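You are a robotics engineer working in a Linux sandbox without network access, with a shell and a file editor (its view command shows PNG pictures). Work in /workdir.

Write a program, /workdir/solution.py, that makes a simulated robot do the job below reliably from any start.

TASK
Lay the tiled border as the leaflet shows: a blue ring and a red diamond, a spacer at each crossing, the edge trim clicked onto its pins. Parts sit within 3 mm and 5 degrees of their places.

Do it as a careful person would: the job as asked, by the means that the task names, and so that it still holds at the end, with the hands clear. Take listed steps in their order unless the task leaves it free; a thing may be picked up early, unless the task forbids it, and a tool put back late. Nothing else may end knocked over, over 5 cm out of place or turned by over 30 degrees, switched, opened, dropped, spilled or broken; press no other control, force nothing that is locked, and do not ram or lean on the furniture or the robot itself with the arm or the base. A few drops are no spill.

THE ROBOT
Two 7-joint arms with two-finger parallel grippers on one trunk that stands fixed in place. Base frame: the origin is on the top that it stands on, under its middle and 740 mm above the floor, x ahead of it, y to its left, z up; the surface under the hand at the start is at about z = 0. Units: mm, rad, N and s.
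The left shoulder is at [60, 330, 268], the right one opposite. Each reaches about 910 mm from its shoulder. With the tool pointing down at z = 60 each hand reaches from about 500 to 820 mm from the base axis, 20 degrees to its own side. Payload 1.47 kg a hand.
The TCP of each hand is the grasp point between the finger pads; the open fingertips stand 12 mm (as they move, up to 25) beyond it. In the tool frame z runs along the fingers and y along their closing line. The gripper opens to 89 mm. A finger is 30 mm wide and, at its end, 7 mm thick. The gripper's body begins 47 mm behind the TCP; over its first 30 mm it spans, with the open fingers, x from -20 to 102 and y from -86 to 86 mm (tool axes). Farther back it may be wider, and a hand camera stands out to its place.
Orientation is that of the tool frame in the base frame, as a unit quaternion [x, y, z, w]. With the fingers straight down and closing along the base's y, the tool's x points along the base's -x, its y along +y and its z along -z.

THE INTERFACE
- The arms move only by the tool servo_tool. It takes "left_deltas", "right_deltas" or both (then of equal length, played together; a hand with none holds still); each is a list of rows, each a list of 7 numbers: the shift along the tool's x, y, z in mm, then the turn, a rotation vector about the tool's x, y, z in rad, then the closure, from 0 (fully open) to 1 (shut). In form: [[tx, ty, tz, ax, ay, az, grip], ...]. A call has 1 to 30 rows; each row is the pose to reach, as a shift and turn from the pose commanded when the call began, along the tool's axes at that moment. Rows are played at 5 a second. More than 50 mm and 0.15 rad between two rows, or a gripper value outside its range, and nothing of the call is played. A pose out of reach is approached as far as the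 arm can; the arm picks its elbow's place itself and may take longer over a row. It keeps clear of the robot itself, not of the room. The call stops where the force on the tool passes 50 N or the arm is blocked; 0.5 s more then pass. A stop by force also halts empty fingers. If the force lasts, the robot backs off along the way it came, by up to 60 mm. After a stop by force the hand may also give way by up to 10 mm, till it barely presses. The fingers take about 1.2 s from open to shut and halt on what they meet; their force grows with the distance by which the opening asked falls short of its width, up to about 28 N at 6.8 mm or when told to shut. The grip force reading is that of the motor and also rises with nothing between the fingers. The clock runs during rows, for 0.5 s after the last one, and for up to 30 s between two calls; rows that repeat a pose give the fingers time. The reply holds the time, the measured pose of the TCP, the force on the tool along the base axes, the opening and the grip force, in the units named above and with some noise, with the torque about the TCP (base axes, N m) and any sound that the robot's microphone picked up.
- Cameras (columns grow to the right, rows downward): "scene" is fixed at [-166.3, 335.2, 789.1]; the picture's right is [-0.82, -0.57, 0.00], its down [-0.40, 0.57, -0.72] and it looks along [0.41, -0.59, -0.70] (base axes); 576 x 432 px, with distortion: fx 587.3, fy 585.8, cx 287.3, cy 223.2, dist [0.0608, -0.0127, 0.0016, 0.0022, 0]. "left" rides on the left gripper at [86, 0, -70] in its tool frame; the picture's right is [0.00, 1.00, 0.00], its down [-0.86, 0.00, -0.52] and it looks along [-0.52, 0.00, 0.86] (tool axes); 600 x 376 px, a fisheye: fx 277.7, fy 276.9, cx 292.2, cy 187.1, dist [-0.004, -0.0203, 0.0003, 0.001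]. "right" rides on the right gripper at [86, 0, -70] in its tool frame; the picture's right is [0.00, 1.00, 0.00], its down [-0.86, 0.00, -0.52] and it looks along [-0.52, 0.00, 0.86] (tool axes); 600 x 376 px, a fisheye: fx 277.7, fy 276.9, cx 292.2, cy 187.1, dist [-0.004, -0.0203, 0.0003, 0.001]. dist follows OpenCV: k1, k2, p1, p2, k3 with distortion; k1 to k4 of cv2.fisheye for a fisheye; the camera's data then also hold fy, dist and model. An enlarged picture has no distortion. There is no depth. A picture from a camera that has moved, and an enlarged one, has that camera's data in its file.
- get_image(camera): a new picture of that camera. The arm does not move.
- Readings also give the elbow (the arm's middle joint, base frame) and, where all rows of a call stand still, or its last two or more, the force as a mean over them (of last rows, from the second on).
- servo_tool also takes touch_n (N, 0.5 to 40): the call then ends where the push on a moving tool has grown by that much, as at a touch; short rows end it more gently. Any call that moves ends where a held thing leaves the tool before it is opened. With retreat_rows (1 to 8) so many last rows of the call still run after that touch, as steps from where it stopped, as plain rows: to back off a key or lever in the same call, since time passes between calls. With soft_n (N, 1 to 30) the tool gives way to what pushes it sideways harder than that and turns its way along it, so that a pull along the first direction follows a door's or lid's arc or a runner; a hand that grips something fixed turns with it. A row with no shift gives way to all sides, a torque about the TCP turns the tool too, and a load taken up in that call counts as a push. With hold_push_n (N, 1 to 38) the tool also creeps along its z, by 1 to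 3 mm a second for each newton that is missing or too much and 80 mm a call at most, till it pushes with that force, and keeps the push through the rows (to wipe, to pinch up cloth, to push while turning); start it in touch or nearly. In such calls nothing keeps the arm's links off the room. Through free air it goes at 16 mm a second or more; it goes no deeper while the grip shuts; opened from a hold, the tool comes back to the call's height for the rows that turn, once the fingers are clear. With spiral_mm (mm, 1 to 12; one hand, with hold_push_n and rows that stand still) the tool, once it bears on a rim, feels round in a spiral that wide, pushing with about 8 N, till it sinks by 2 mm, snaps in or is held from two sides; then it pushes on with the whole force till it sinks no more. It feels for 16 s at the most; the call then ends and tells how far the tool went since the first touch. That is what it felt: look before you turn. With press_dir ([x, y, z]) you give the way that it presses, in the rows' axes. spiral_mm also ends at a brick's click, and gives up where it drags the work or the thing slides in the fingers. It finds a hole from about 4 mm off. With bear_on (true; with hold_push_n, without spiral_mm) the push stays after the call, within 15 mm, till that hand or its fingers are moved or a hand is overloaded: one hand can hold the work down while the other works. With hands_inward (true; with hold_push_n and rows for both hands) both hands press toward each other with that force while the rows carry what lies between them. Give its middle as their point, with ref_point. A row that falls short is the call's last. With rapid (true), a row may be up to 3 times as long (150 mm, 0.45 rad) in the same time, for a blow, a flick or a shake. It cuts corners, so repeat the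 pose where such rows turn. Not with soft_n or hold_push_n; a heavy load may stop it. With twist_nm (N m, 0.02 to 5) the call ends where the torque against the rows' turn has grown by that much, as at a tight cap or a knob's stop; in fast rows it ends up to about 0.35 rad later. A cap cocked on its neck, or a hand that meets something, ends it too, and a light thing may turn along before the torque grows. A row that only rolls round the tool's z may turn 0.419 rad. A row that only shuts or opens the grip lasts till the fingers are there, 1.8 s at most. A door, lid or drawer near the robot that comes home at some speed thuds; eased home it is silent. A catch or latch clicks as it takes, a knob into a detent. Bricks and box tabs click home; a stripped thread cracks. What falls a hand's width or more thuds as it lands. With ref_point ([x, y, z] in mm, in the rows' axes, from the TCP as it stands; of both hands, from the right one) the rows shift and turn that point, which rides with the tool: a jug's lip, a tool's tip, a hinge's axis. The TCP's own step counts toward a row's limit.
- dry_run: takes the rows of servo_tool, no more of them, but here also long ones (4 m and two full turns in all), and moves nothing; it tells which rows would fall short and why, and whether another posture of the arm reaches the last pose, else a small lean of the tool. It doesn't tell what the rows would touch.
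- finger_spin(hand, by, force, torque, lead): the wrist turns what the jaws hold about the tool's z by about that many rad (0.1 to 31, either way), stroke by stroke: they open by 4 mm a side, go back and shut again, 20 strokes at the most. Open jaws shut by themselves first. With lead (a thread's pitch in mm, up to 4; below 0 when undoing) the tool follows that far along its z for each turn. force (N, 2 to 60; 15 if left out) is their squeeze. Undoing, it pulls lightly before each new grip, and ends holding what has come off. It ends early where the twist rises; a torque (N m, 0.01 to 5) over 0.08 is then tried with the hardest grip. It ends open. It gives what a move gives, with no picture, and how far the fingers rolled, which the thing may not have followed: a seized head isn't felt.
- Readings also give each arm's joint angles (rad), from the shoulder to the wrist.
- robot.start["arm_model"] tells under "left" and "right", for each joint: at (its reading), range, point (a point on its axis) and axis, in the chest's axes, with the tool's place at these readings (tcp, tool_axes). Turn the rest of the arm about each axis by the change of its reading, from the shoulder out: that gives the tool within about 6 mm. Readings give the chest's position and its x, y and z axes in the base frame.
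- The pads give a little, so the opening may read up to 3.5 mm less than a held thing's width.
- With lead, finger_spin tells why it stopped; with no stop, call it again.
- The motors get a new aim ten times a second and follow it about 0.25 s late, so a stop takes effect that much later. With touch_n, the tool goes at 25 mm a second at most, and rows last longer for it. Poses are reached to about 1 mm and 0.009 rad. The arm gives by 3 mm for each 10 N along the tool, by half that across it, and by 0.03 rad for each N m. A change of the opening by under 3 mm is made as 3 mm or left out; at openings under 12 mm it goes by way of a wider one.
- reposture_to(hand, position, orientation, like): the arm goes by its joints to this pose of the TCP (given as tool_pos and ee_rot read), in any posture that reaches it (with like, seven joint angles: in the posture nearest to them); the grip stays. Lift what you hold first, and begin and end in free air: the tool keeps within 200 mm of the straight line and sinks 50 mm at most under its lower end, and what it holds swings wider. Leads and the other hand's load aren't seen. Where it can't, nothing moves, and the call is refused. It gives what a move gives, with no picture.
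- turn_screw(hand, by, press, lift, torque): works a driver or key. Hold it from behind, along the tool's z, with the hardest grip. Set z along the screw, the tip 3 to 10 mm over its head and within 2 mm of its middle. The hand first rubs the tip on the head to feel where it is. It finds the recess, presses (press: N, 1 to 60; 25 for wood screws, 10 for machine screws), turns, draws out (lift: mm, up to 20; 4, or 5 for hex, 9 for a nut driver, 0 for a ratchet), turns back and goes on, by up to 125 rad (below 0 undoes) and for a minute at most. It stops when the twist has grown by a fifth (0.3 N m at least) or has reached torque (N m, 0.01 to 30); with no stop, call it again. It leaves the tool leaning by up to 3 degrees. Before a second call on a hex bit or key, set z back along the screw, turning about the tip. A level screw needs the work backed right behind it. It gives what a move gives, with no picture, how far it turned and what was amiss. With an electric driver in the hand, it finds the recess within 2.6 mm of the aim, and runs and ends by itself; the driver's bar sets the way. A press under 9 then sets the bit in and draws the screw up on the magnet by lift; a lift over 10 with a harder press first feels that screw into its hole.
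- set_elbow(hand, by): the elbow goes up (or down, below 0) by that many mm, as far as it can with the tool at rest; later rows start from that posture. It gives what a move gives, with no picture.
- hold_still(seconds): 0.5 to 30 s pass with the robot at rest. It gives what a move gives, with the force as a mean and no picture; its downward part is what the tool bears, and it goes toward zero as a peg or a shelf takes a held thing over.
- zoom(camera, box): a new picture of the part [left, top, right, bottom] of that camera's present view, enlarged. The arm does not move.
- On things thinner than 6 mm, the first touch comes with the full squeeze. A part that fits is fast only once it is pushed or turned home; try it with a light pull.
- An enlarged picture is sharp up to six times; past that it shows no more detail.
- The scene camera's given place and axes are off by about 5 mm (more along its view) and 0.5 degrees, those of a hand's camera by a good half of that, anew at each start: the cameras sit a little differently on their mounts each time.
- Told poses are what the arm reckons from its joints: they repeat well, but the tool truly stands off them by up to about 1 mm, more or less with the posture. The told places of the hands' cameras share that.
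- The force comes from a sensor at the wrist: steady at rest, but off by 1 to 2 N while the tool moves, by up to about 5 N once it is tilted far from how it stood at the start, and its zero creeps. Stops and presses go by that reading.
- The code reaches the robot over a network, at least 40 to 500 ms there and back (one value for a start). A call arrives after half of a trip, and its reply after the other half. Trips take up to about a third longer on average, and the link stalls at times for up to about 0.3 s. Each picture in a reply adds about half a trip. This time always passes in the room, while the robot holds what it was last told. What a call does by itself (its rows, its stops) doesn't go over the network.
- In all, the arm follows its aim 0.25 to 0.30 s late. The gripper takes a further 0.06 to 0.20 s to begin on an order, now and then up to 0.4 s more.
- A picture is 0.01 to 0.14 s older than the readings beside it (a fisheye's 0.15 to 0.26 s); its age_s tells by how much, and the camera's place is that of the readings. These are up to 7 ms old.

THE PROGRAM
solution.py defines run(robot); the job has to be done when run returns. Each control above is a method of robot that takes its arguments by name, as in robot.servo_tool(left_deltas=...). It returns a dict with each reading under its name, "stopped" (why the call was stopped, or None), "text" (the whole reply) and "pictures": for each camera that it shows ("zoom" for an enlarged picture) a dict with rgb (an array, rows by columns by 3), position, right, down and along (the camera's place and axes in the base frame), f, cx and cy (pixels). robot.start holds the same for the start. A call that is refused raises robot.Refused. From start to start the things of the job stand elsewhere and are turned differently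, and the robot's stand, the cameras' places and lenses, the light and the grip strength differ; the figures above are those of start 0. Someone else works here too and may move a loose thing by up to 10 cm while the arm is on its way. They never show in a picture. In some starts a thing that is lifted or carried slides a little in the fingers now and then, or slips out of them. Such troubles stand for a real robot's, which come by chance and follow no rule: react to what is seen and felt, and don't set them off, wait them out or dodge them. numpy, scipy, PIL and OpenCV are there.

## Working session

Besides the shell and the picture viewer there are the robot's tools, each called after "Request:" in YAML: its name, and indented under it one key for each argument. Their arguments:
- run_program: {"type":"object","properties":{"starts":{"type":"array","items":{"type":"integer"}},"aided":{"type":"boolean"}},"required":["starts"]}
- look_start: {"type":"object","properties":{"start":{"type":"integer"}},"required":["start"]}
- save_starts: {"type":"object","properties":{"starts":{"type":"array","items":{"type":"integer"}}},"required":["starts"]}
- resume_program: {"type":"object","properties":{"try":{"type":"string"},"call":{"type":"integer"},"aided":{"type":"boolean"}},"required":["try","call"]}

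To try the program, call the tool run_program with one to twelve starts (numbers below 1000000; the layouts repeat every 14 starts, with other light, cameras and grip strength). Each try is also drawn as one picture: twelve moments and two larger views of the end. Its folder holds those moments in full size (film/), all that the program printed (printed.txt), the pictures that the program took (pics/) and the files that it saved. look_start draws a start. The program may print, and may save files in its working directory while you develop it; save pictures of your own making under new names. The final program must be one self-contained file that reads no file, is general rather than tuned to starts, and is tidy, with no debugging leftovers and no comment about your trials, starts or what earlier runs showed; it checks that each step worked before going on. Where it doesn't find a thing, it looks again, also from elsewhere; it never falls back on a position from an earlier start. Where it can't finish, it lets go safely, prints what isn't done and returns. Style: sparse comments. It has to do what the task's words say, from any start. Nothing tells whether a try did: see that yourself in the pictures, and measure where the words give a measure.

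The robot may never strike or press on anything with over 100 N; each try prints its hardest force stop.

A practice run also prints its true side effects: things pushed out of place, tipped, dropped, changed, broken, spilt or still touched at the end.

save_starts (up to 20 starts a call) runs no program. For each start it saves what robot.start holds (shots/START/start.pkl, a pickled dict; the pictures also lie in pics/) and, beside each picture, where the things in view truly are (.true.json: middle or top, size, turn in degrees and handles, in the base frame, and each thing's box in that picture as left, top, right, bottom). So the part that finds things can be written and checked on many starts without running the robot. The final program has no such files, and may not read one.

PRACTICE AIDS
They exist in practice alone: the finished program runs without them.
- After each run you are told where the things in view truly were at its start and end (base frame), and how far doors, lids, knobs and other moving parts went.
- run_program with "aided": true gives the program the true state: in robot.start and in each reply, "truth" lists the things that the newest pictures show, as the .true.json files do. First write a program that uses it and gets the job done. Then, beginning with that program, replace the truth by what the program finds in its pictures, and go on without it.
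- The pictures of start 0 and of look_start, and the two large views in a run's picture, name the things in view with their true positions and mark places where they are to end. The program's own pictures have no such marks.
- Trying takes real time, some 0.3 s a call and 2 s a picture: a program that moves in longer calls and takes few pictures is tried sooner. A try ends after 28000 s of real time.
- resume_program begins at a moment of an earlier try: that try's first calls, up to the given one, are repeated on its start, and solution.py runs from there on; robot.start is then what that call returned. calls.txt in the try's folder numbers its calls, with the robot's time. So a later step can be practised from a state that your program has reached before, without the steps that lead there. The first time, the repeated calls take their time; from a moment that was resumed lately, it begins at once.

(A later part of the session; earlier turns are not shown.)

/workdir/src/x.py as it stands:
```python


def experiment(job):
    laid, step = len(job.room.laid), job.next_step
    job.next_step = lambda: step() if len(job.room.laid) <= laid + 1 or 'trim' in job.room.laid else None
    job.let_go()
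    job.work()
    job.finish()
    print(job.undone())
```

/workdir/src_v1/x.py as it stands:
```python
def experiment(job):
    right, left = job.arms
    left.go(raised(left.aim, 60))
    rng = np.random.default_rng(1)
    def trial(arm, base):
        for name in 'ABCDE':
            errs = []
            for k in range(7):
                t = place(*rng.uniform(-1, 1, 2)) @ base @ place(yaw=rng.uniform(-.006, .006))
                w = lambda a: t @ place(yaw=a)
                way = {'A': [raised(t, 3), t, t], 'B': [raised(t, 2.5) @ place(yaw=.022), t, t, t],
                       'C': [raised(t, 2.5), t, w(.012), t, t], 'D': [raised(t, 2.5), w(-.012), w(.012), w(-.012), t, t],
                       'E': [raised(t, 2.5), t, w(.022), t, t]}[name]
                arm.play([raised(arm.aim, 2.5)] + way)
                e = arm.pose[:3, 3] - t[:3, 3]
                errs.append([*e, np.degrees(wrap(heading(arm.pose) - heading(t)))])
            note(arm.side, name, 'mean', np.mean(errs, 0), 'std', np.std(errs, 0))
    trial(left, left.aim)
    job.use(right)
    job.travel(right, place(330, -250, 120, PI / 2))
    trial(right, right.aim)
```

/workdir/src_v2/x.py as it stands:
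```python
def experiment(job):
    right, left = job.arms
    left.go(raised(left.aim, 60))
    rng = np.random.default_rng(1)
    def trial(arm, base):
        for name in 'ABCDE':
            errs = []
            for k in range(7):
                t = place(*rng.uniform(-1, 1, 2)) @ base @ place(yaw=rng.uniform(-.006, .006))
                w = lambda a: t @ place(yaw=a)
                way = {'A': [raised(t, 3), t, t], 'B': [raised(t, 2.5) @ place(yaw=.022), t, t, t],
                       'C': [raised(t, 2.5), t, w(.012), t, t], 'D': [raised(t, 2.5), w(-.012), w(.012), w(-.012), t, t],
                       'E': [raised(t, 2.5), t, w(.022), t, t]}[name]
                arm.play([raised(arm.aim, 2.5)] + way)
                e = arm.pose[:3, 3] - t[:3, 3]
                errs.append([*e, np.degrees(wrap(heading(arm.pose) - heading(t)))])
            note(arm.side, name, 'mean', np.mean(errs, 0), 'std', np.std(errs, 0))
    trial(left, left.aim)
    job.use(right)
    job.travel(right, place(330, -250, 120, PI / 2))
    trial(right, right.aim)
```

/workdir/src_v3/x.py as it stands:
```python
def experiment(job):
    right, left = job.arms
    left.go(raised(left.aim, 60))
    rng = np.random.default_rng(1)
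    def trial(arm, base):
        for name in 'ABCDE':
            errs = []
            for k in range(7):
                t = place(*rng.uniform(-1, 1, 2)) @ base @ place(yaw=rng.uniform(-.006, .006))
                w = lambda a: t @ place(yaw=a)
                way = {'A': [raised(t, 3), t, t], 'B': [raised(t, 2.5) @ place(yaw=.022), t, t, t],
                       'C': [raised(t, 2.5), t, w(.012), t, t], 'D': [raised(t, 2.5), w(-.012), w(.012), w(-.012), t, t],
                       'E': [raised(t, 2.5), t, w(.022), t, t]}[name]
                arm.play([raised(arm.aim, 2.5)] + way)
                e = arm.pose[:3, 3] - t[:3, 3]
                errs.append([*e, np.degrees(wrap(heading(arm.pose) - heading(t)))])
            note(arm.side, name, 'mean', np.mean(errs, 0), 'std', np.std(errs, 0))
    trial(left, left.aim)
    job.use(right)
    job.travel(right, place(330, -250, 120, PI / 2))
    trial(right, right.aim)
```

```bash
cd /workdir; ls; wc -l src/*.py src_v3/*.py; cat build.sh
```

```text
__pycache__
build.sh
pics
runs
shots
solution.py
src
src_v1
src_v2
src_v3
start0
tmp
   426 src/a.py
   283 src/b.py
   402 src/c.py
   745 src/d.py
     1 src/state.py
    28 src/w.py
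     9 src/x.py
    24 src/y.py
    34 src/z.py
   392 src_v3/a.py
   237 src_v3/b.py
   383 src_v3/c.py
   720 src_v3/d.py
     1 src_v3/state.py
    21 src_v3/x.py
    21 src_v3/y.py
    34 src_v3/z.py
  3761 total
#!/bin/bash
cd /workdir
if [ "$1" = final ]; then cat src/[abcd].py | grep -v '#DEV' > solution.py
elif [ "$1" = exp ]; then cat src/[abcd].py src/z.py src/state.py src/y.py src/x.py > solution.py
elif [ "$1" = drop ]; then cat src/[abcd].py src/z.py src/w.py > solution.py
elif [ "$1" = expdrop ]; then cat src/[abcd].py src/z.py src/w.py src/state.py src/y.py src/x.py > solution.py
else cat src/[abcd].py src/z.py > solution.py; fi
python3 -m py_compile solution.py && wc -l solution.py
```

```bash
cd /workdir; cat src/a.py
```

```text
"""Lays the tiled border: eight tiles, three spacers and the edge trim (mm, rad, N)."""
import collections
import contextlib
import functools
import itertools

import cv2
import numpy as np
from scipy.spatial.transform import Rotation

PI = np.pi
BED, RAIL, FACE = 12.0, 20.0, 28.0
CROSSINGS = (-53.0, 0.0, 53.0)
CAMERA_AT = np.array([86.0, 0.0, -70.0])
CAMERA_AXES = np.array([[0, 1, 0], [-0.8552, 0, -0.5184], [-0.5184, 0, 0.8552]]).T
LIGHT, BLUE, RED, GREEN, TABLE = range(5)


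class Trouble(Exception):
    pass


# ---------------------------------------------------------------- geometry

def wrap(angle, period=2 * PI):
    return (angle + period / 2) % period - period / 2


def rigid(axes, at):
    T = np.eye(4)
    T[:3, :3], T[:3, 3] = axes, at
    return T


def motion(v):
    return rigid(Rotation.from_rotvec(v[3:6]).as_matrix(), v[:3])


def place(x=0.0, y=0.0, z=0.0, yaw=0.0):
    return motion(np.array([x, y, z, 0, 0, yaw], float))


def pitched(angle):
    return motion(np.array([0, 0, 0, 0, angle, 0], float))


def inv(T):
    return rigid(T[:3, :3].T, -T[:3, :3].T @ T[:3, 3])


def apply(T, points):
    return np.asarray(points, float) @ T[:3, :3].T + T[:3, 3]


def heading(T):
    return np.arctan2(T[1, 0] - T[0, 1], T[0, 0] + T[1, 1])


def lean(T):
    return np.arccos(np.clip(T[2, 2], -1, 1))


def levelled(T, z):
    return place(*T[:2, 3], z, heading(T))


def raised(T, by):
    return place(z=by) @ T


def at_height(T, z):
    return raised(T, z - T[2, 3])


def swivelled(T, by):
    return rigid(place(yaw=by)[:3, :3] @ T[:3, :3], T[:3, 3])


def flat(T):
    return np.array([T[0, 3], T[1, 3], heading(T)])


def apart(A, B):
    return np.hypot(*(A[:2, 3] - B[:2, 3]))


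def corners(lo, hi):
    return np.array(list(itertools.product(*zip(lo, hi))), float)


def lattice(lo, hi, step):
    axes = [np.linspace(a, b, int(np.ceil((b - a) / step)) + 1) for a, b in zip(lo, hi)]
    return np.stack(np.meshgrid(*axes, indexing='ij'), -1).reshape(-1, len(lo))


def ring(radius, z, n=24):
    a = np.arange(n) * 2 * PI / n
    return np.c_[radius * np.cos(a), radius * np.sin(a), np.full(n, z)]


def hidden(eye, points, boxes):
    """Which points lie behind one of the boxes (pose, low corner, high corner)."""
    out = np.zeros(points.shape[:-1], bool)
    for T, lo, hi in boxes:
        start = apply(inv(T), eye)
        way = apply(inv(T), points) - start + 1e-9
        a, b = (lo - start) / way, (hi - start) / way
        enter, leave = np.minimum(a, b).max(-1), np.maximum(a, b).min(-1)
        out |= (enter < leave) & (enter < 1) & (leave > 0)
    return out


def fingertip(opening):
    return np.interp(opening, [0, 15, 30, 49, 60, 70, 80, 89], [24.3, 25.2, 25.0, 23.3, 21.5, 19.2, 16.0, 12.2])


def hand_boxes(hand, opening, margin=0.0):
    """A hand's pose is an upright frame at its TCP: z up from the fingers, x away from the camera."""
    tip, half = -fingertip(opening), opening / 2
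    spans = [((-38, -90, 47), (40, 90, 80))]
    for lo, hi in (((-15, half, tip), (15, half + 7.5, 30)),
                   ((-16, half + 2, tip + 17), (16, half + 15, 30)),
                   ((-20, half + 3, tip + 40), (20, half + 28, 50)),
                   ((-20, half + 3, tip + 56), (20, half + 44, 50))):
        spans += [(lo, hi), ((lo[0], -hi[1], lo[2]), (hi[0], -lo[1], hi[2]))]
    return [(hand, np.array(lo) - margin, np.array(hi) + margin) for lo, hi in spans]


# ---------------------------------------------------------------- pictures

class Camera:
    """What has been learned of a hand's camera: how it sits, and the table's tint in its eyes."""

    def __init__(self):
        self.mount, self.table, self.margin = np.zeros(6), np.zeros(2), 5.0


class View:
    def __init__(self, picture, hand, opening, camera):
        self.lens = {k: v for k, v in picture.items() if k != 'rgb'}
        self.rgb = picture['rgb']
        u, _, v = np.linalg.svd(np.c_[picture['right'], picture['down'], picture['along']])
        self.told = rigid(u @ v, picture['position'])
        self.hand, self.opening, self.camera = hand, opening, camera
        self.shift = np.eye(4)
        r, g, b = cv2.split(cv2.GaussianBlur(self.rgb.astype(np.float32), (0, 0), 0.7))
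        self.layers = [(r + g + b) / 3, b - r, r - g, g - np.maximum(r, b), 40 * np.log((g + 6) ** 2 / (r + 6) / (b + 6))]
        r, g, b = (np.log(cv2.GaussianBlur(c, (0, 0), 0.7) + 6) for c in (r, g, b))
        self.tints = cv2.merge([g - r, g - b])

    @property
    def pose(self):
        return self.shift @ self.told @ motion(self.camera.mount)

    @property
    def eye(self):
        return self.pose[:3, 3]

    def pixels(self, q):
        lens = self.lens
        if lens.get('model') == 'fisheye':
            return fisheye(lens, q)
        return q[..., :2] / np.maximum(q[..., 2:], 1.0) * lens['f'] + (lens['cx'], lens['cy'])

    def project(self, points):
        return self.pixels(apply(inv(self.pose), points))

    def sample(self, image, uv):
        grid = uv.reshape(-1, uv.shape[-2], 2).astype(np.float32)
        out = cv2.remap(image, grid, None, cv2.INTER_LINEAR, borderMode=cv2.BORDER_REPLICATE)
        return out.reshape(uv.shape[:-1] + image.shape[2:])

    def sees(self, points, boxes=()):
        q = apply(inv(self.pose), points)
        uv = self.pixels(q)
        rows, cols = self.rgb.shape[:2]
        ok = (uv > 3).all(-1) & (uv < (cols - 4, rows - 4)).all(-1)
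        ok &= q[..., 2] > 0.52 * np.linalg.norm(q, axis=-1)
        boxes = hand_boxes(self.shift @ self.hand, self.opening, self.camera.margin) + list(boxes)
        ok[ok] = ~hidden(self.eye, points[ok], boxes)
        return ok

    def colours(self, points):
        """How far each point looks like table, spacer, blue or red paint: 0 to 1."""
        a, b = np.moveaxis(self.sample(self.tints, self.project(points)) - self.camera.table, -1, 0)
        shares = {'table': (0.1 - np.hypot(a, b)) / 0.05, 'spacer': (np.minimum(a, b) - 0.1) / 0.12,
                  'blue': (a - b - 0.25) / 0.3, 'red': (-a - abs(b) - 0.2) / 0.25}
        return {name: np.clip(share, 0, 1).astype(np.float32) for name, share in shares.items()}


def fisheye(lens, q):
    r = np.hypot(q[..., 0], q[..., 1]) + 1e-9
    a = np.arctan2(r, q[..., 2])
    a = a * np.polyval([*lens['dist'][::-1], 1], np.minimum(a, 1.3) ** 2)
    return q[..., :2] * (a / r)[..., None] * (lens['f'], lens['fy']) + (lens['cx'], lens['cy'])


# ---------------------------------------------------------------- edge models
# A row of a model: point, direction along the edge, direction across it, layer, sign of the
# layer's change across it (0: either), weight.

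def stroke(a, b, across, layer, sign, weight=1.0, step=2.0):
    a, b = np.array(a, float), np.array(b, float)
    n = max(1, int(np.linalg.norm(b - a) / step))
    along = (b - a) / np.linalg.norm(b - a)
    return np.array([[*(a + (b - a) * (k + 0.5) / n), *along, *across, layer, sign, weight] for k in range(n)])


def arc(centre, radius, first, last, layer, sign, weight=1.0, step=2.0):
    n = int(radius * (last - first) / step)
    a = first + (last - first) * (np.arange(n) + 0.5) / n
    out = np.c_[np.cos(a), np.sin(a), np.zeros(n)]
    return np.c_[centre + radius * out, -out[:, 1], out[:, 0], out[:, 2], out, np.tile([layer, sign, weight], (n, 1))]


def tile_edges(colour):
    """The origin is the middle of the face; the motif grows from the corner at (25, 25)."""
    def both(x, y0, y1, layer, sign, weight):
        return [stroke((x, y0, 0), (x, y1, 0), (np.sign(x), 0, 0), layer, sign, weight),
                stroke((y0, x, 0), (y1, x, 0), (0, np.sign(x), 0), layer, sign, weight)]
    rows = both(-25, -23, 23, LIGHT, -1, 0.6)
    if colour == 'blue':
        rows += both(25, -18, 5, BLUE, -1, 1) + both(25, 7.5, 24, LIGHT, -1, 0.6)
        rows += [arc((25, 25, 0), 19, PI + 0.05, 1.5 * PI - 0.05, BLUE, 1),
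                 arc((25, 25, 0), 44, PI + 0.03, 1.5 * PI - 0.03, BLUE, -1)]
    else:
        rows += both(25, -22, 24, BLUE, 1, 1)
        rows += [stroke((23, -23, 0), (-23, 23, 0), (1, 1, 0), RED, 1),
                 stroke((24, 4, 0), (4, 24, 0), (1, 1, 0), RED, -1)]
    return np.vstack(rows)


def rim(lo, hi, z, eye, on_table, step):
    """The top edges of a grey block. Where its side faces the eye, they part grey from grey."""
    rows = []
    for k, (end, sign) in itertools.product((0, 1), ((lo, -1), (hi, 1))):
        a, b = np.array([*lo, z]) + (2, 2, 0), np.array([*hi, z]) - (2, 2, 0)
        a[k] = b[k] = end[k]
        green = on_table and (eye[k] - end[k]) * sign < 0.05 * eye[2]
        rows.append(stroke(a, b, np.eye(3)[k] * sign, *((TABLE, 1) if green else (LIGHT, 0)), 1, step))
    return rows


def board_edges(eye):
    """The origin lies on the table under the middle crossing, with x toward the back rail."""
    rows = rim((-85, -130), (75, 130), BED, eye, True, 5)
    rows += [stroke((x, -103, RAIL), (x, 103, RAIL), (1, 0, 0), LIGHT, 0, 0.6, 4) for x in (52.15, 59.85)]
    rows += [stroke((-50, y, RAIL), (50, y, RAIL), (0, 1, 0), LIGHT, 0, 0.6, 4)
             for y in (-112.85, -105.15, 105.15, 112.85)]
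    return np.vstack(rows)


def trim_edges(half, eye, on_table):
    """Its top is the narrower face and has the holes."""
    sides, ends = (rim((-half, -113), (half, 113), 0, eye, on_table, step)[k:k + 2] for k, step in ((0, 7), (2, 1.5)))
    return np.vstack(sides + ends + [arc((0, y, 0), 3, 0, 2 * PI, LIGHT, 1, 1, 0.7) for y in (-85, 85) if half == 7])


def silhouette(view, pose, parts, layer, sign, step=0.7):
    """The outline that a union of convex parts has in a view."""
    hulls, rows = [], []
    for part in parts:
        uv = view.project(apply(pose, part)).astype(np.float32)
        order = cv2.convexHull(uv, returnPoints=False)[:, 0]
        hulls.append(uv[order])
        eye = apply(inv(pose), view.eye)
        for a, b in zip(part[order], part[np.roll(order, 1)]):
            across = np.cross(b - a, a - eye)
            across *= np.sign(across @ (a - part.mean(0))) / np.linalg.norm(across)
            rows.append(stroke(a, b, across, layer, sign, 1, step))
    rows = np.vstack(rows)
    free = np.ones(len(rows), bool)
    for gap in (0.15, 0.7):
        outside = view.project(apply(pose, rows[:, :3] + gap * rows[:, 6:9]))
        for hull in hulls:
            free &= np.array([cv2.pointPolygonTest(hull, tuple(map(float, p)), False) < 0 for p in outside])
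    return rows[free]


TILES = {colour: tile_edges(colour) for colour in ('blue', 'red')}
SPACER = [corners((-10.95, -1.1, -25.45), (10.95, 1.1, -16.55)),
          corners((-1.1, -10.95, -25.45), (1.1, 10.95, -16.55)),
          np.vstack([ring(9, -16.5), ring(9, -15)]), np.vstack([ring(5, -15), ring(5, -1), ring(4, 0)])]


class Part:
    """A loose thing. Its pose is that of the middle of its top. A tile or the trim may have its 'side' or
    'back' up instead: the pose is then that face's, and from a side the top lies toward x."""
    SIZES = {'blue': (50, 50, 16), 'red': (50, 50, 16), 'spacer': (22, 22, 25.5), 'trim': (14, 226, 16)}

    def __init__(self, kind, pose, up='top'):
        self.kind = kind
        self.lay(pose, up)

    def lay(self, pose, up):
        self.pose, self.up = pose, up
        x, y, self.height = self.SIZES[self.kind][::-1 if up == 'side' else 1]
        self.lo, self.hi = np.array([-x / 2, -y / 2, -self.height]), np.array([x / 2, y / 2, 0])

    def box(self, margin=0.0):
        return self.pose, self.lo - margin, self.hi + margin

    def lowest(self, pose):
        return apply(pose, corners(self.lo, self.hi))[:, 2].min()

    def gap(self, other):
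        """How far the other's middle is from this part's outline."""
        return np.linalg.norm(np.maximum(abs(apply(inv(self.pose), other.middle)) - self.hi, 0)[:2])

    @property
    def middle(self):
        return apply(self.pose, (0, 0, -self.height / 2))

    @property
    def toppled(self):
        return self.kind == 'spacer' and lean(self.pose) > 0.7

    @property
    def width(self):
        """What the jaws close on: of a spacer its stem, or its disc when it lies on its side."""
        if self.kind == 'spacer':
            return 18 if self.toppled else 10
        return 50 if self.kind in TILES else 2 * self.hi[0]

    @property
    def ready(self):
        """Whether it stands on the table the right way up."""
        return self.up == 'top' and lean(self.pose) < 1e-3 and abs(self.pose[2, 3] - self.height) < 0.1

    def edges(self, view, on_table=False):
        if self.kind == 'spacer':
            return lambda pose: silhouette(view, pose, SPACER, GREEN, -1)
        if self.kind == 'trim':
            return lambda pose: trim_edges(self.hi[0], apply(inv(pose), view.eye), on_table)
        if self.up != 'top':
            return lambda pose: np.vstack(rim(self.lo[:2], self.hi[:2], 0, apply(inv(pose), view.eye), False, 1.5))
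        return TILES[self.kind]


# ---------------------------------------------------------------- fitting

def find_edges(view, pose, rows, reach, boxes):
    """Looks across each model edge, `reach` mm to either side, for the step that it expects."""
    points = apply(pose, rows[:, :3])
    keep = view.sees(points, boxes)
    rows, points = rows[keep], points[keep]
    if not len(rows):
        return rows, np.zeros((0, 2)), np.zeros((0, 2)), np.zeros(0)
    uv = view.project(points)
    along = view.project(points + rows[:, 3:6] @ pose[:3, :3].T * 0.1) - uv
    along /= np.linalg.norm(along, axis=1, keepdims=True) + 1e-9
    normal = along[:, ::-1] * (1, -1)
    across = view.project(points + rows[:, 6:9] @ pose[:3, :3].T * 0.1) - uv
    normal *= np.where((normal * across).sum(1) < 0, -1, 1)[:, None]
    scale = view.lens['f'] / np.median(np.linalg.norm(points - view.eye, axis=1))
    span = max(2.0, reach * scale)
    steps = np.arange(-np.ceil(span) - 1.5, np.ceil(span) + 1.6, 0.5)
    line = uv[:, None] + normal[:, None] * steps[:, None]
    profile, index = np.zeros(line.shape[:2]), np.arange(len(rows))
    for layer in np.unique(rows[:, 9]).astype(int):
        own = rows[:, 9] == layer
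        profile[own] = sum(view.sample(view.layers[layer], line[own] + along[own, None] * k) for k in range(-2, 3)) / 5
    slope, steps = profile[:, 4:] - profile[:, :-4], steps[2:-2]
    slope = np.where(rows[:, 10:11] == 0, abs(slope), slope * rows[:, 10:11])
    peaks = (slope[:, 1:-1] >= slope[:, :-2]) & (slope[:, 1:-1] > slope[:, 2:])
    merit = peaks * np.maximum(slope[:, 1:-1], 0) * np.exp(-0.5 * (steps[1:-1] / span) ** 2)
    k = merit.argmax(1) + 1
    a, b, c = slope[index, k - 1], slope[index, k], slope[index, k + 1]
    offset = steps[k] + 0.25 * np.clip((c - a) / np.maximum(2 * b - a - c, 1e-6), -1, 1)
    strength = np.clip((merit.max(1) - 1.5) / 6, 0, 1)
    return rows, normal, uv + normal * offset[:, None], strength


def refine(things, poses, spread, reaches, start=0.0):
    """Fits unknowns x, with prior `spread`, so that the models lie on the pictures' edges.

    things: (view, rows or a function of the pose that gives them, boxes in the way);
    poses(x): each model's pose in the base frame. Gives x and, for each thing, the share of its
    visible edges that was found and their number.
    """
    spread = np.array(spread, float)
    free = np.flatnonzero(spread)
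    x = np.zeros(len(spread)) + start
    eyes = [inv(view.pose) for view, _, _ in things]

    def misfit(x):
        return np.concatenate([((thing[0].pixels(apply(eye @ T, rows[:, :3])) - uv) * normal).sum(1)
                               for thing, eye, T, (rows, normal, uv, _) in zip(things, eyes, poses(x), found)])

    for reach in reaches:
        found = [find_edges(view, T, rows(T) if callable(rows) else rows, reach, boxes)
                 for (view, rows, boxes), T in zip(things, poses(x))]
        weight = np.concatenate([rows[:, 11] * strength for rows, _, _, strength in found])
        if not weight.any():
            return x, [(0.0, 0)] * len(things)
        e = misfit(x)
        J = np.array([misfit(x + 1e-3 * spread * (np.arange(len(x)) == k)) - e for k in free]).T / 1e-3
        now, change = x[free] / spread[free], np.zeros(len(free))
        for _ in range(6):
            left = e + J @ change
            size = max(0.6, 1.5 * np.median(abs(left[weight > 0])))
            w = weight / (1 + (left / size) ** 2) ** 1.5 / (1.5 * size) ** 2
            change = -np.linalg.solve(J.T @ (J * w[:, None]) + np.eye(len(free)), J.T @ (w * e) + now)
        x[free] += change * spread[free]
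    hit = (abs(misfit(x)) < 1.6) & (np.concatenate([f[3] for f in found]) > 0.3)
    hits = np.split(hit, np.cumsum([len(f[0]) for f in found])[:-1])
    return x, [(h.mean() if len(h) else 0.0, len(h)) for h in hits]


def fit(views, part, pose, spread, reaches, boxes=(), axes=None, on_table=False):
    """A part's pose and the share of its edges found; `spread` is along `axes`, or else along its own."""
    frame = pose if axes is None else rigid(axes[:3, :3], pose[:3, 3])
    rest = inv(frame) @ pose
    x, found = refine([(view, part.edges(view, on_table), boxes) for view in views],
                      lambda x: [frame @ motion(x) @ rest] * len(views), spread, reaches)
    count = sum(n for _, n in found)
    return frame @ motion(x) @ rest, sum(share * n for share, n in found) / count if count > 20 else 0.0


def best_fit(views, part, guesses, *args, enough=0.85, **options):
    best = (part.pose, 0.0)
    for guess in guesses:
        best = max(best, fit(views, part, guess, *args, **options), key=lambda f: f[1])
        if best[1] > enough:
            break
    return best
```

```bash
cd /workdir; cat src/c.py
```

```text
# ---------------------------------------------------------------- arms

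DOWN = np.diag([-1.0, 1.0, -1.0, 1.0])
BASES = {'left': np.array([60.0, 330.0]), 'right': np.array([60.0, -330.0])}
PARKS = {'left': place(320, 250, 330, PI / 2), 'right': place(220, -600, 280, PI / 2)}
LOOKOUTS = {'left': [(300, -20, 250, 0.2), (300, -120, 250, PI / 2), (300, 0, 250, PI), (300, -100, 250, -PI / 2)],
            'right': [(300, -620, 250, PI / 2), (300, -400, 250, PI / 2), (320, -330, 250, PI),
                      (300, -330, 250, -PI / 2)]}


class Arm:
    def __init__(self, robot, side):
        self.robot, self.side, self.base = robot, side, BASES[side]
        self.camera, self.lens = Camera(), robot.start['pictures'][side]
        self.closure, self.shift, self.parked, self.snaps = 0.0, np.eye(4), False, 0
        self.read(robot.start)
        self.aim = self.wake = self.pose

    def read(self, reply):
        self.reply = reply
        axes = Rotation.from_quat(reply[self.side + '_ee_rot']).as_matrix()
        self.pose = rigid(axes, reply[self.side + '_tool_pos']) @ DOWN
        self.opening, self.force = reply[self.side + '_opening'], np.array(reply[self.side + '_ft_force'])
        self.joints = reply[self.side + '_joint angles']
        self.snaps += any('heard' in line and 'snap' in line for line in reply['text'].split('\n'))

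    def unfold(self, pose):
        """Radius and bearing from the arm's base, height, turn of the wrist, and the two tilts."""
        dx, dy = pose[:2, 3] - self.base
        bearing, yaw = np.arctan2(dy, dx), heading(pose)
        tilt = Rotation.from_matrix((place(yaw=-yaw) @ pose)[:3, :3]).as_rotvec()
        return np.array([np.hypot(dx, dy), bearing, pose[2, 3], (yaw - bearing + 0.1) % (2 * PI) - 0.1, *tilt[:2]])

    def fold(self, v):
        x, y = self.base + v[0] * np.array([np.cos(v[1]), np.sin(v[1])])
        return place(x, y, v[2], v[1] + v[3]) @ motion(np.array([0, 0, 0, v[4], v[5], 0]))

    def sweep(self, way, step, turn):
        """Poses along a way that swings round the base and keeps the wrist within its range."""
        path, way = [], [self.unfold(pose) for pose in way]
        for a, b in zip(way, way[1:]):
            d = b - a
            length = np.linalg.norm([d[0], d[1] * max(a[0], b[0]), d[2]])
            n = int(max(1, np.ceil(length / step), np.ceil(np.linalg.norm([d[1] + d[3], d[4], d[5]]) / turn)))
            path += [self.fold(a + d * k / n) for k in range(1, n + 1)]
        return path

    def ease(self, pose):
        """Roughly how many mm a pose lies inside what the arm can reach."""
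        wrist = pose[:2, 3] + 250 * pose[:2, 2]
        own, other = (np.linalg.norm(wrist - self.base * (1, s)) for s in (1, -1))
        turn = (heading(pose) - np.arctan2(*(wrist - self.base)[::-1])) % (2 * PI)
        return min(own - (180 if turn > PI else 192), 712 - np.hypot(own, pose[2, 3] - 25), other - 180,
                   200 * (PI - 0.35 - abs(turn - PI)))

    def rows(self, path):
        rows, last = [], np.zeros(3)
        for pose in path:
            step = inv(self.aim @ DOWN) @ pose @ DOWN
            turn = Rotation.from_matrix(step[:3, :3]).as_rotvec()
            other_way = turn * (1 - 2 * PI / max(np.linalg.norm(turn), 1e-9))
            last = min(turn, other_way, key=lambda v: np.linalg.norm(v - last))
            rows.append([*map(float, step[:3, 3]), *map(float, last), self.closure])
        return {self.side + '_deltas': rows}

    def reaches(self, way):
        scale = 1.0
        while len(path := self.sweep([self.aim, *way], 80 * scale, 0.6 * scale)) > 30 and scale < 5:
            scale *= 1.2
        try:
            text = self.robot.dry_run(**self.rows(path))['text']
        except self.robot.Refused:
            note('dry refused', len(path))  #DEV
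            return False
        if 'every row is in reach' not in text: note('dry', self.side, len(path), text[:230].replace('\n', ' '))  #DEV
        return 'every row is in reach' in text

    def play(self, path, **options):
        """Plays the rows; False where they were cut short. The wake is the pose two rows before their end."""
        reply = self.robot.servo_tool(**self.rows(path), **options)
        self.read(reply)
        reached = int(np.argmin([apart(pose, self.pose) for pose in path]))
        self.wake, self.aim, self.parked = ([self.aim] * 2 + path)[reached], path[-1], False
        miss = inv(self.aim) @ self.pose
        shift, turn = np.linalg.norm(miss[:3, 3]), lean(miss) + abs(heading(miss))
        if reply['stopped'] and 'touch_n' not in options or not reply['stopped'] and (shift > 4 or turn > .05): note('  cut', self.side, show(self.pose), 'aim', show(self.aim), reply[self.side + '_ft_force'], brief(reply))  #DEV
        if reply['stopped'] or shift > 1.8 or turn > 0.025:
            self.aim = self.pose
        return not reply['stopped'] and shift < 12 and turn < 0.08

    def move(self, *way, step=40.0, rest=1, **options):
        path = self.sweep([self.aim, *way], step, 0.14)
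        path += [path[-1]] * rest
        return all(self.play(self.sweep([self.aim, path[k]], step + 1, 0.145) + path[k + 1:k + 20], **options)
                   for k in range(0, len(path), 20))

    def go(self, *way, **options):
        done = self.move(*way, **options)
        if done and not np.allclose(self.aim, way[-1], atol=1e-3) and np.linalg.norm(self.force) < 4:
            done = self.move(way[-1])
        if not done:
            raise Trouble(f'the {self.side} arm was stopped on its way')

    def go_exactly(self, *way):
        """The motors ignore tiny steps, so the last one is made large in both shift and turn."""
        self.go(*way[:-1], raised(way[-1], 2.5) @ place(yaw=0.022), way[-1], rest=2)

    def hop_to(self, goal, slack, lift=0.0):
        """Hops till the hand's readings, not just its aim, agree with the goal, or something is in the way."""
        force = self.force
        for _ in range(4):
            miss, turn = goal[:2, 3] - self.pose[:2, 3], wrap(heading(goal) - heading(self.pose))
            if np.linalg.norm(miss) < slack and abs(turn) < 0.007 or np.linalg.norm((self.force - force)[:2]) > 2:
                return
            turn *= abs(turn) > 0.005
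            aim = place(*miss, lift) @ swivelled(self.aim, turn)
            self.go(raised(self.aim, 2.5), raised(swivelled(aim, 0.015 * np.sign(turn)), 2.5), aim, rest=2)
            lift = 0.0

    def lower(self, by, force, step, up=(0, 0, 1)):
        """Goes down till the hand meets something; gives how far it went."""
        top = self.aim
        done = self.move(place(*np.multiply(up, -by)) @ top, step=step, touch_n=force)
        went = (top[:3, 3] - self.pose[:3, 3]) @ up
        if not done:
            self.aim = place(*np.multiply(up, -went)) @ top
        return went

    def wiggle(self, depth, radius):
        """Circles twice while it pushes down."""
        low = raised(self.aim, -depth)
        self.play([place(*point) @ low for point in ring(radius, 0, 6)] * 2 + [low] * 2)

    @property
    def twisted(self):
        return abs(self.joints[2]) > 1.2

    def untwist(self):
        """The shoulder winds up over many moves, till its limits keep the elbow from rising."""
        _, bearing, _, turn, _, _ = self.unfold(self.aim)
        sign, tool = 1 if self.side == 'right' else -1, self.aim @ DOWN
        like = [sign * bearing, -0.6, 0, self.joints[3], 0, 1.35, sign * (PI - turn)]
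        was = self.joints  #DEV
        with contextlib.suppress(self.robot.Refused):
            self.read(self.robot.reposture_to(hand=self.side, position=tool[:3, 3].tolist(), like=list(map(float, like)),
                                              orientation=Rotation.from_matrix(tool[:3, :3]).as_quat().tolist()))
        note('  untwist', self.side, was, self.joints, show(self.pose), brief(self.reply))  #DEV
        self.aim = self.pose

    def keep_elbow_up(self):
        out, elbow = self.pose[:2, 3] - self.base, self.reply[self.side + '_elbow'][:2] - self.base
        if abs(out[0] * elbow[1] - out[1] * elbow[0]) > 95 * np.linalg.norm(out):
            self.read(self.robot.set_elbow(hand=self.side, by=200))
            note('  elbow', self.side, elbow + self.base, self.reply[self.side + '_elbow'])  #DEV
            self.aim = self.pose

    def ask(self, opening):
        self.closure = float(np.clip(1 - (opening + 0.3) / 88.9, 0, 1)) if opening else 1.0

    def grip(self, opening):
        self.ask(opening)
        self.play([self.aim] * 3)

    def look(self, points=None):
        """The camera's whole view, or the part of it that holds the points, enlarged."""
        if points is None:
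            name, reply = self.side, self.robot.get_image(camera=self.side)
        else:
            uv = fisheye(self.lens, apply(inv(self.pose @ DOWN @ rigid(CAMERA_AXES, CAMERA_AT)), points))
            lo, hi = np.clip(uv.min(0) - 4, 0, (540, 316)), np.clip(uv.max(0) + 4, 60, (600, 376))
            name, reply = 'zoom', self.robot.zoom(camera=self.side, box=[int(v) for v in (*lo, *hi)])
        return View(reply['pictures'][name], self.pose, self.opening, self.camera)


# ---------------------------------------------------------------- planning

BOARD_BOXES = [((-85, -130, 0), (75, 130, BED)), ((52, -113, 0), (60, 113, RAIL)),
               ((-52, 105, 0), (52, 113, RAIL)), ((-52, -113, 0), (52, -105, RAIL)),
               ((-62, 82, 0), (-56, 88, 22)), ((-62, -88, 0), (-56, -82, 22))]
STOREYS = np.array([0, 60, 75, 90, 105, 120, 140, 160, 180, 210, 240, 280])
DEPTHS = {'blue': 6.0, 'red': 6.0, 'spacer': 9.5, 'trim': 5.5}
DISC = (0, 0, -15.8)


@functools.lru_cache(None)
def hand_points(opening):
    half, tip = opening / 2, -fingertip(opening)
    wide = max(half + 42, 60)
    finger = np.vstack([lattice((-15, half, tip), (15, half + 7.5, tip), 3.8),
                        lattice((-16, half + 2, tip + 17), (16, half + 15, tip + 17), 7),
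                        lattice((-20, half + 28, tip + 40), (20, half + 28, tip + 40), 20)])
    body = [lattice((-104, -wide, 47), (22, wide, 47), 26), lattice((-114, -wide, 77), (42, wide, 77), 32)]
    return np.vstack([finger, finger * (1, -1, 1), *body, ring(55, 150, 12), ring(55, 230, 12)])


def grips(part):
    """(cost, the hand's pose in the part's frame, whether the part can be laid or stood up with it)."""
    if part.toppled:
        disc, yaw = apply(part.pose, DISC), np.arctan2(*-part.pose[1::-1, 2])
        for turn, pitch in itertools.product((0, PI), (-0.35, -0.45, -0.25, 0, 0.3)):
            depth = 3.3 if pitch else 7.5
            shift = max(15 - (7.8 - depth * np.cos(pitch)) / np.sin(abs(pitch)), -2) * -np.sign(pitch) if pitch else 0
            hand = place(*disc, yaw + turn) @ pitched(pitch) @ place(shift, 0, fingertip(part.width) - depth)
            if turn == 0 or pitch >= 0:
                yield 8 * (pitch >= 0) + 5 * abs(pitch + 0.35), inv(part.pose) @ hand, pitch < 0
        return
    if part.kind in TILES and part.up == 'side':
        for turn, pitch in itertools.product((PI, 0), (0, 0.3, -0.3)):
            yield 8 * (not turn) + 5 * abs(pitch), place(0, 0, -14, turn) @ pitched(pitch) @ place(z=fingertip(50)), turn > 0
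        return
    if part.kind == 'spacer':
        turns, shifts = [(k * PI / 8, (2, 1, 0, 1)[k % 4]) for k in range(16)], [(7, 0)]
    elif part.kind == 'trim':
        turns, shifts = [(PI / 2, 0), (-PI / 2, 0)], [(s, (s / 35) ** 2) for s in (0, 25, -25, 50, -50, 68, -68)]
    else:
        turns, shifts = [(k * PI / 2, 0) for k in range(4)], [(0, 0), (10, 1.5), (-10, 1.5)]
    for (turn, a), (shift, b), pitch in itertools.product(turns, shifts, (0, 0.2, -0.2, 0.35, -0.35, 0.47, -0.47)):
        depth = 13 - 15 * np.sin(abs(pitch)) if pitch else DEPTHS[part.kind]
        shift *= part.kind != 'spacer' or not pitch
        grip = place(0, 0, -depth, turn) @ place(shift) @ pitched(pitch) @ place(z=fingertip(part.width))
        fits = pitch < -0.3 if part.up == 'back' else pitch == 0
        yield a + b + 5 * abs(pitch) + 8 * (part.up != 'top' and not fits), grip, fits


def resting(part, grip, fits):
    """The pose, about the origin, in which a part is let go: tipped toward upright where it lies
    wrongly and the grip fits for that."""
    pick, pose = part.pose @ grip, place(z=part.height, yaw=heading(part.pose))
    if part.toppled:
        pose = place(yaw=heading(pick)) @ pitched(min(1.15, fits * lean(part.pose) - np.arcsin(pick[2, 0]))) @ inv(grip)
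    elif part.up == 'top' or not fits:
        return pose
    elif part.up == 'back':
        pose = pose @ grip @ pitched(PI / 2) @ inv(grip)
    else:
        pose = pose @ pitched(-1.0)
    points = apply(grip, hand_points(part.width))
    if not part.toppled:
        points = np.vstack([points, corners(part.lo, part.hi)])
    x, y, _ = apply(pose, (0, 0, -part.height / 2))
    return place(-x, -y, 0.8 - apply(pose, points)[:, 2].min()) @ pose


def settled(part, pose):
    """The pose that a part takes when it is let go in this one, and which face is up then."""
    x, y, _ = apply(pose, (0, 0, -part.height / 2))
    if lean(pose) < 0.7 or part.up == 'side':
        up = part.up if lean(pose) < 0.7 else 'top'
        return place(x, y, Part(part.kind, pose, up).height, heading(pose)), up
    if part.up == 'back':
        return place(x, y, 50, np.arctan2(*-pose[1::-1, 2])), 'side'
    return pose, 'top'


class Plan:
    """An arm takes a part with a grip and brings it to a goal: a slot, or a free spot (slot None)."""

    def __init__(self, arm, part, grip, goal=None, slot=None):
        self.arm, self.part, self.grip, self.goal, self.slot = arm, part, grip, goal, slot
        self.width, self.wide = part.width, part.width + (8 if part.kind in TILES else 12)
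        self.key = (arm.side, part.kind, *np.round(flat(part.pose @ grip) / (15, 15, 0.3)), round(lean(grip), 1))

    @property
    def pick(self):
        return self.part.pose @ self.grip

    @property
    def up(self):
        """The way out from the pick: as steep as the plane of the jaws allows."""
        closing = self.pick[:3, 1]
        up = (0, 0, 1) - closing * closing[2]
        return up / np.linalg.norm(up)

    def above(self, by):
        return place(*self.up * by) @ self.pick

    @property
    def hover(self):
        """The hand's pose with the part just above all that lies on the board."""
        return raised(self.goal, FACE + 4 - self.part.lowest(self.goal)) @ self.grip


class Room:
    def __init__(self, board, heights, bare):
        self.board, self.bare = board, bare
        self.fixed = [(board, np.array(lo, float), np.array(hi, float)) for lo, hi in BOARD_BOXES]
        self.distance = CELL * np.stack([cv2.distanceTransform((heights <= z).astype(np.uint8), cv2.DIST_L2, 5)
                                         for z in STOREYS]).clip(0, 1000)
        self.loose, self.laid = [], {}

    @property
    def parts(self):
        return [*self.loose, *self.laid.values()]

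    def boxes(self, without=None):
        return self.fixed + [part.box() for part in self.parts if part is not without]

    def near_board(self, part):
        return (abs(apply(inv(self.board), part.pose[:3, 3])[:2]) < np.add((85, 130), part.hi[1])).all()

    @staticmethod
    def cells(points):
        index = np.round((points[:, :2] - GRID[0, 0]) / CELL).astype(int)
        return tuple(np.clip(index, 0, np.array(GRID.shape[:2]) - 1).T)

    def clearance(self, points, without):
        storey = np.maximum(np.searchsorted(STOREYS, points[:, 2] - 5, 'right') - 1, 0)
        least = self.distance[(storey, *self.cells(points))].min() - 4 if points[:, 2].min() > -0.1 else -1
        low = points[points[:, 2] < 75]
        for T, lo, hi in self.boxes(without) if len(low) else ():
            q = (low - T[:3, 3]) @ T[:3, :3]
            least = min(least, np.sqrt((np.maximum(np.maximum(lo - q, q - hi), 0) ** 2).sum(1).min()))
        return least

    def room_for(self, arm, poses, opening, without=None):
        points = []
        for pose in poses:
            inward = np.r_[arm.base - pose[:2, 3], 0]
            wrist = apply(pose, (0, 0, 245)) + 76 * inward / np.linalg.norm(inward)
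            points += [apply(pose, hand_points(round(opening))), wrist + ring(60, -45, 10)]
        return self.clearance(np.vstack(points), without)

    def room_at(self, points, without):
        posts = [(BASES['left'], 62), (BASES['right'], 62), ((0, 0), 48)]
        return min(self.clearance(points, without),
                   *(np.linalg.norm(points[:, :2] - at, axis=1).min() - radius for at, radius in posts))

    def room_under(self, part, poses):
        points = np.vstack([lattice(part.lo, (*part.hi[:2], part.lo[2]), 9), corners(part.lo, part.hi)])
        return self.room_at(np.vstack([apply(pose, points) for pose in poses]), part)

    def routes(self, arm, start, end, opening, plan=None):
        """Clear ways between two poses: up, over, perhaps by a detour, and down."""
        part, found = plan and plan.part, []
        floor = min(max(start[2, 3], end[2, 3] + (3 if plan else 0)), 160)
        detours = [(0, 0), (-90, 0), (0, -90), (50, 0), (0, 50), (50, 50), (-170, 0), (0, -170), (-90, -90)]
        for (out, back), rise in itertools.product(detours, (0, -160, 18, 45, 90)):
            a, b = (at_height(pose, max(pose[2, 3], floor + rise)) for pose in (start, end))
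            way = [a] + [place(out) @ a] * bool(out) + [place(back) @ b] * bool(back) + [b]
            path = [a] + arm.sweep(way, 20, 0.2)
            if any(len(way) == len(other) and np.allclose(way, other) for other in found):
                continue
            if min(map(arm.ease, path)) < min(0, arm.ease(start), arm.ease(end)) - 1:
                continue
            if self.room_for(arm, path, opening, part) < min(4, self.room_for(arm, [a, b], opening, part) - 1):
                continue
            if plan is None or self.room_under(part, [pose @ inv(plan.grip) for pose in path]) > 4:
                found.append(way)
                yield [pose for pose in way if not np.allclose(pose, start) and not np.allclose(pose, end)] + [end]

    def holds(self, arm, part, fit_only):
        """(cost, grip, whether it fits) for the ways in which an arm can get at a part."""
        found = []
        for cost, grip, fits in grips(part):
            pick = part.pose @ grip
            if fit_only and not fits or (ease := arm.ease(pick)) < 0:
                continue
            room = self.room_for(arm, [pick], Plan(arm, part, grip).wide, part)
            if room > 0.5:
                found.append((cost + max(0, 6 - room) + max(0, 25 - ease) / 8, grip, fits))
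        return sorted(found, key=lambda f: f[0])

    def direct_plans(self, arm, parts, wishes):
        """wishes: (slot, kind, pose, cost)."""
        found = []
        for part in parts:
            wanted = [wish for wish in wishes if wish[1] == part.kind]
            for cost, grip, _ in self.holds(arm, part, True) if wanted else ():
                for slot, _, goal, extra in wanted:
                    ease = min(arm.ease(goal @ grip), arm.ease(raised(goal @ grip, 20)))
                    if ease > 0 and self.room_for(arm, [goal @ grip], part.width + 6, part) > 0.5:
                        found.append((cost + extra + max(0, 25 - ease) / 8, Plan(arm, part, grip, goal, slot)))
        return found

    def side_plans(self, arm, part, grip, fits, suits):
        """Plans that bring a part to a free spot of the table that suits, the nearest first."""
        here, rest, found = flat(part.pose) * (1, 1, 0), resting(part, grip, fits), []
        spots = [np.array([x, y, turn]) for x, y in lattice((150, -560), (450, 60), 30)
                 for turn in (0, 0.4, -0.4, 0.9, -0.9, 1.57, -1.57, 2.3, -2.3, PI)]
        upright = Part(part.kind, rest)
        under = lattice(upright.lo - (12, 12, 0), (*upright.hi[:2] + 12, upright.lo[2]), 9)
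        for spot in sorted(spots, key=lambda s: np.hypot(*(s - here)[:2]) + 40 * abs(s[2])):
            goal = place(*spot[:2], 0, spot[2]) @ rest
            pose = place(*spot[:2], upright.height, heading(goal))
            if any(np.linalg.norm((spot - other) * (1, 1, 60)) < 50 for other in found + [here] * int(part.ready)):
                continue
            if part.kind == 'trim' and abs(wrap(heading(goal), PI)) > 1.2 or arm.ease(goal @ grip) < 10:
                continue
            points = apply(pose, under)
            if not self.bare[self.cells(points)].all() or self.room_at(points, part) < 4:
                continue
            if self.room_for(arm, [goal @ grip], part.width + 8, part) < 6:
                continue
            was = part.pose, part.up
            part.lay(*settled(part, goal))
            good = suits(part)
            part.lay(*was)
            if good:
                found.append(spot)
                yield Plan(arm, part, grip, goal)
```

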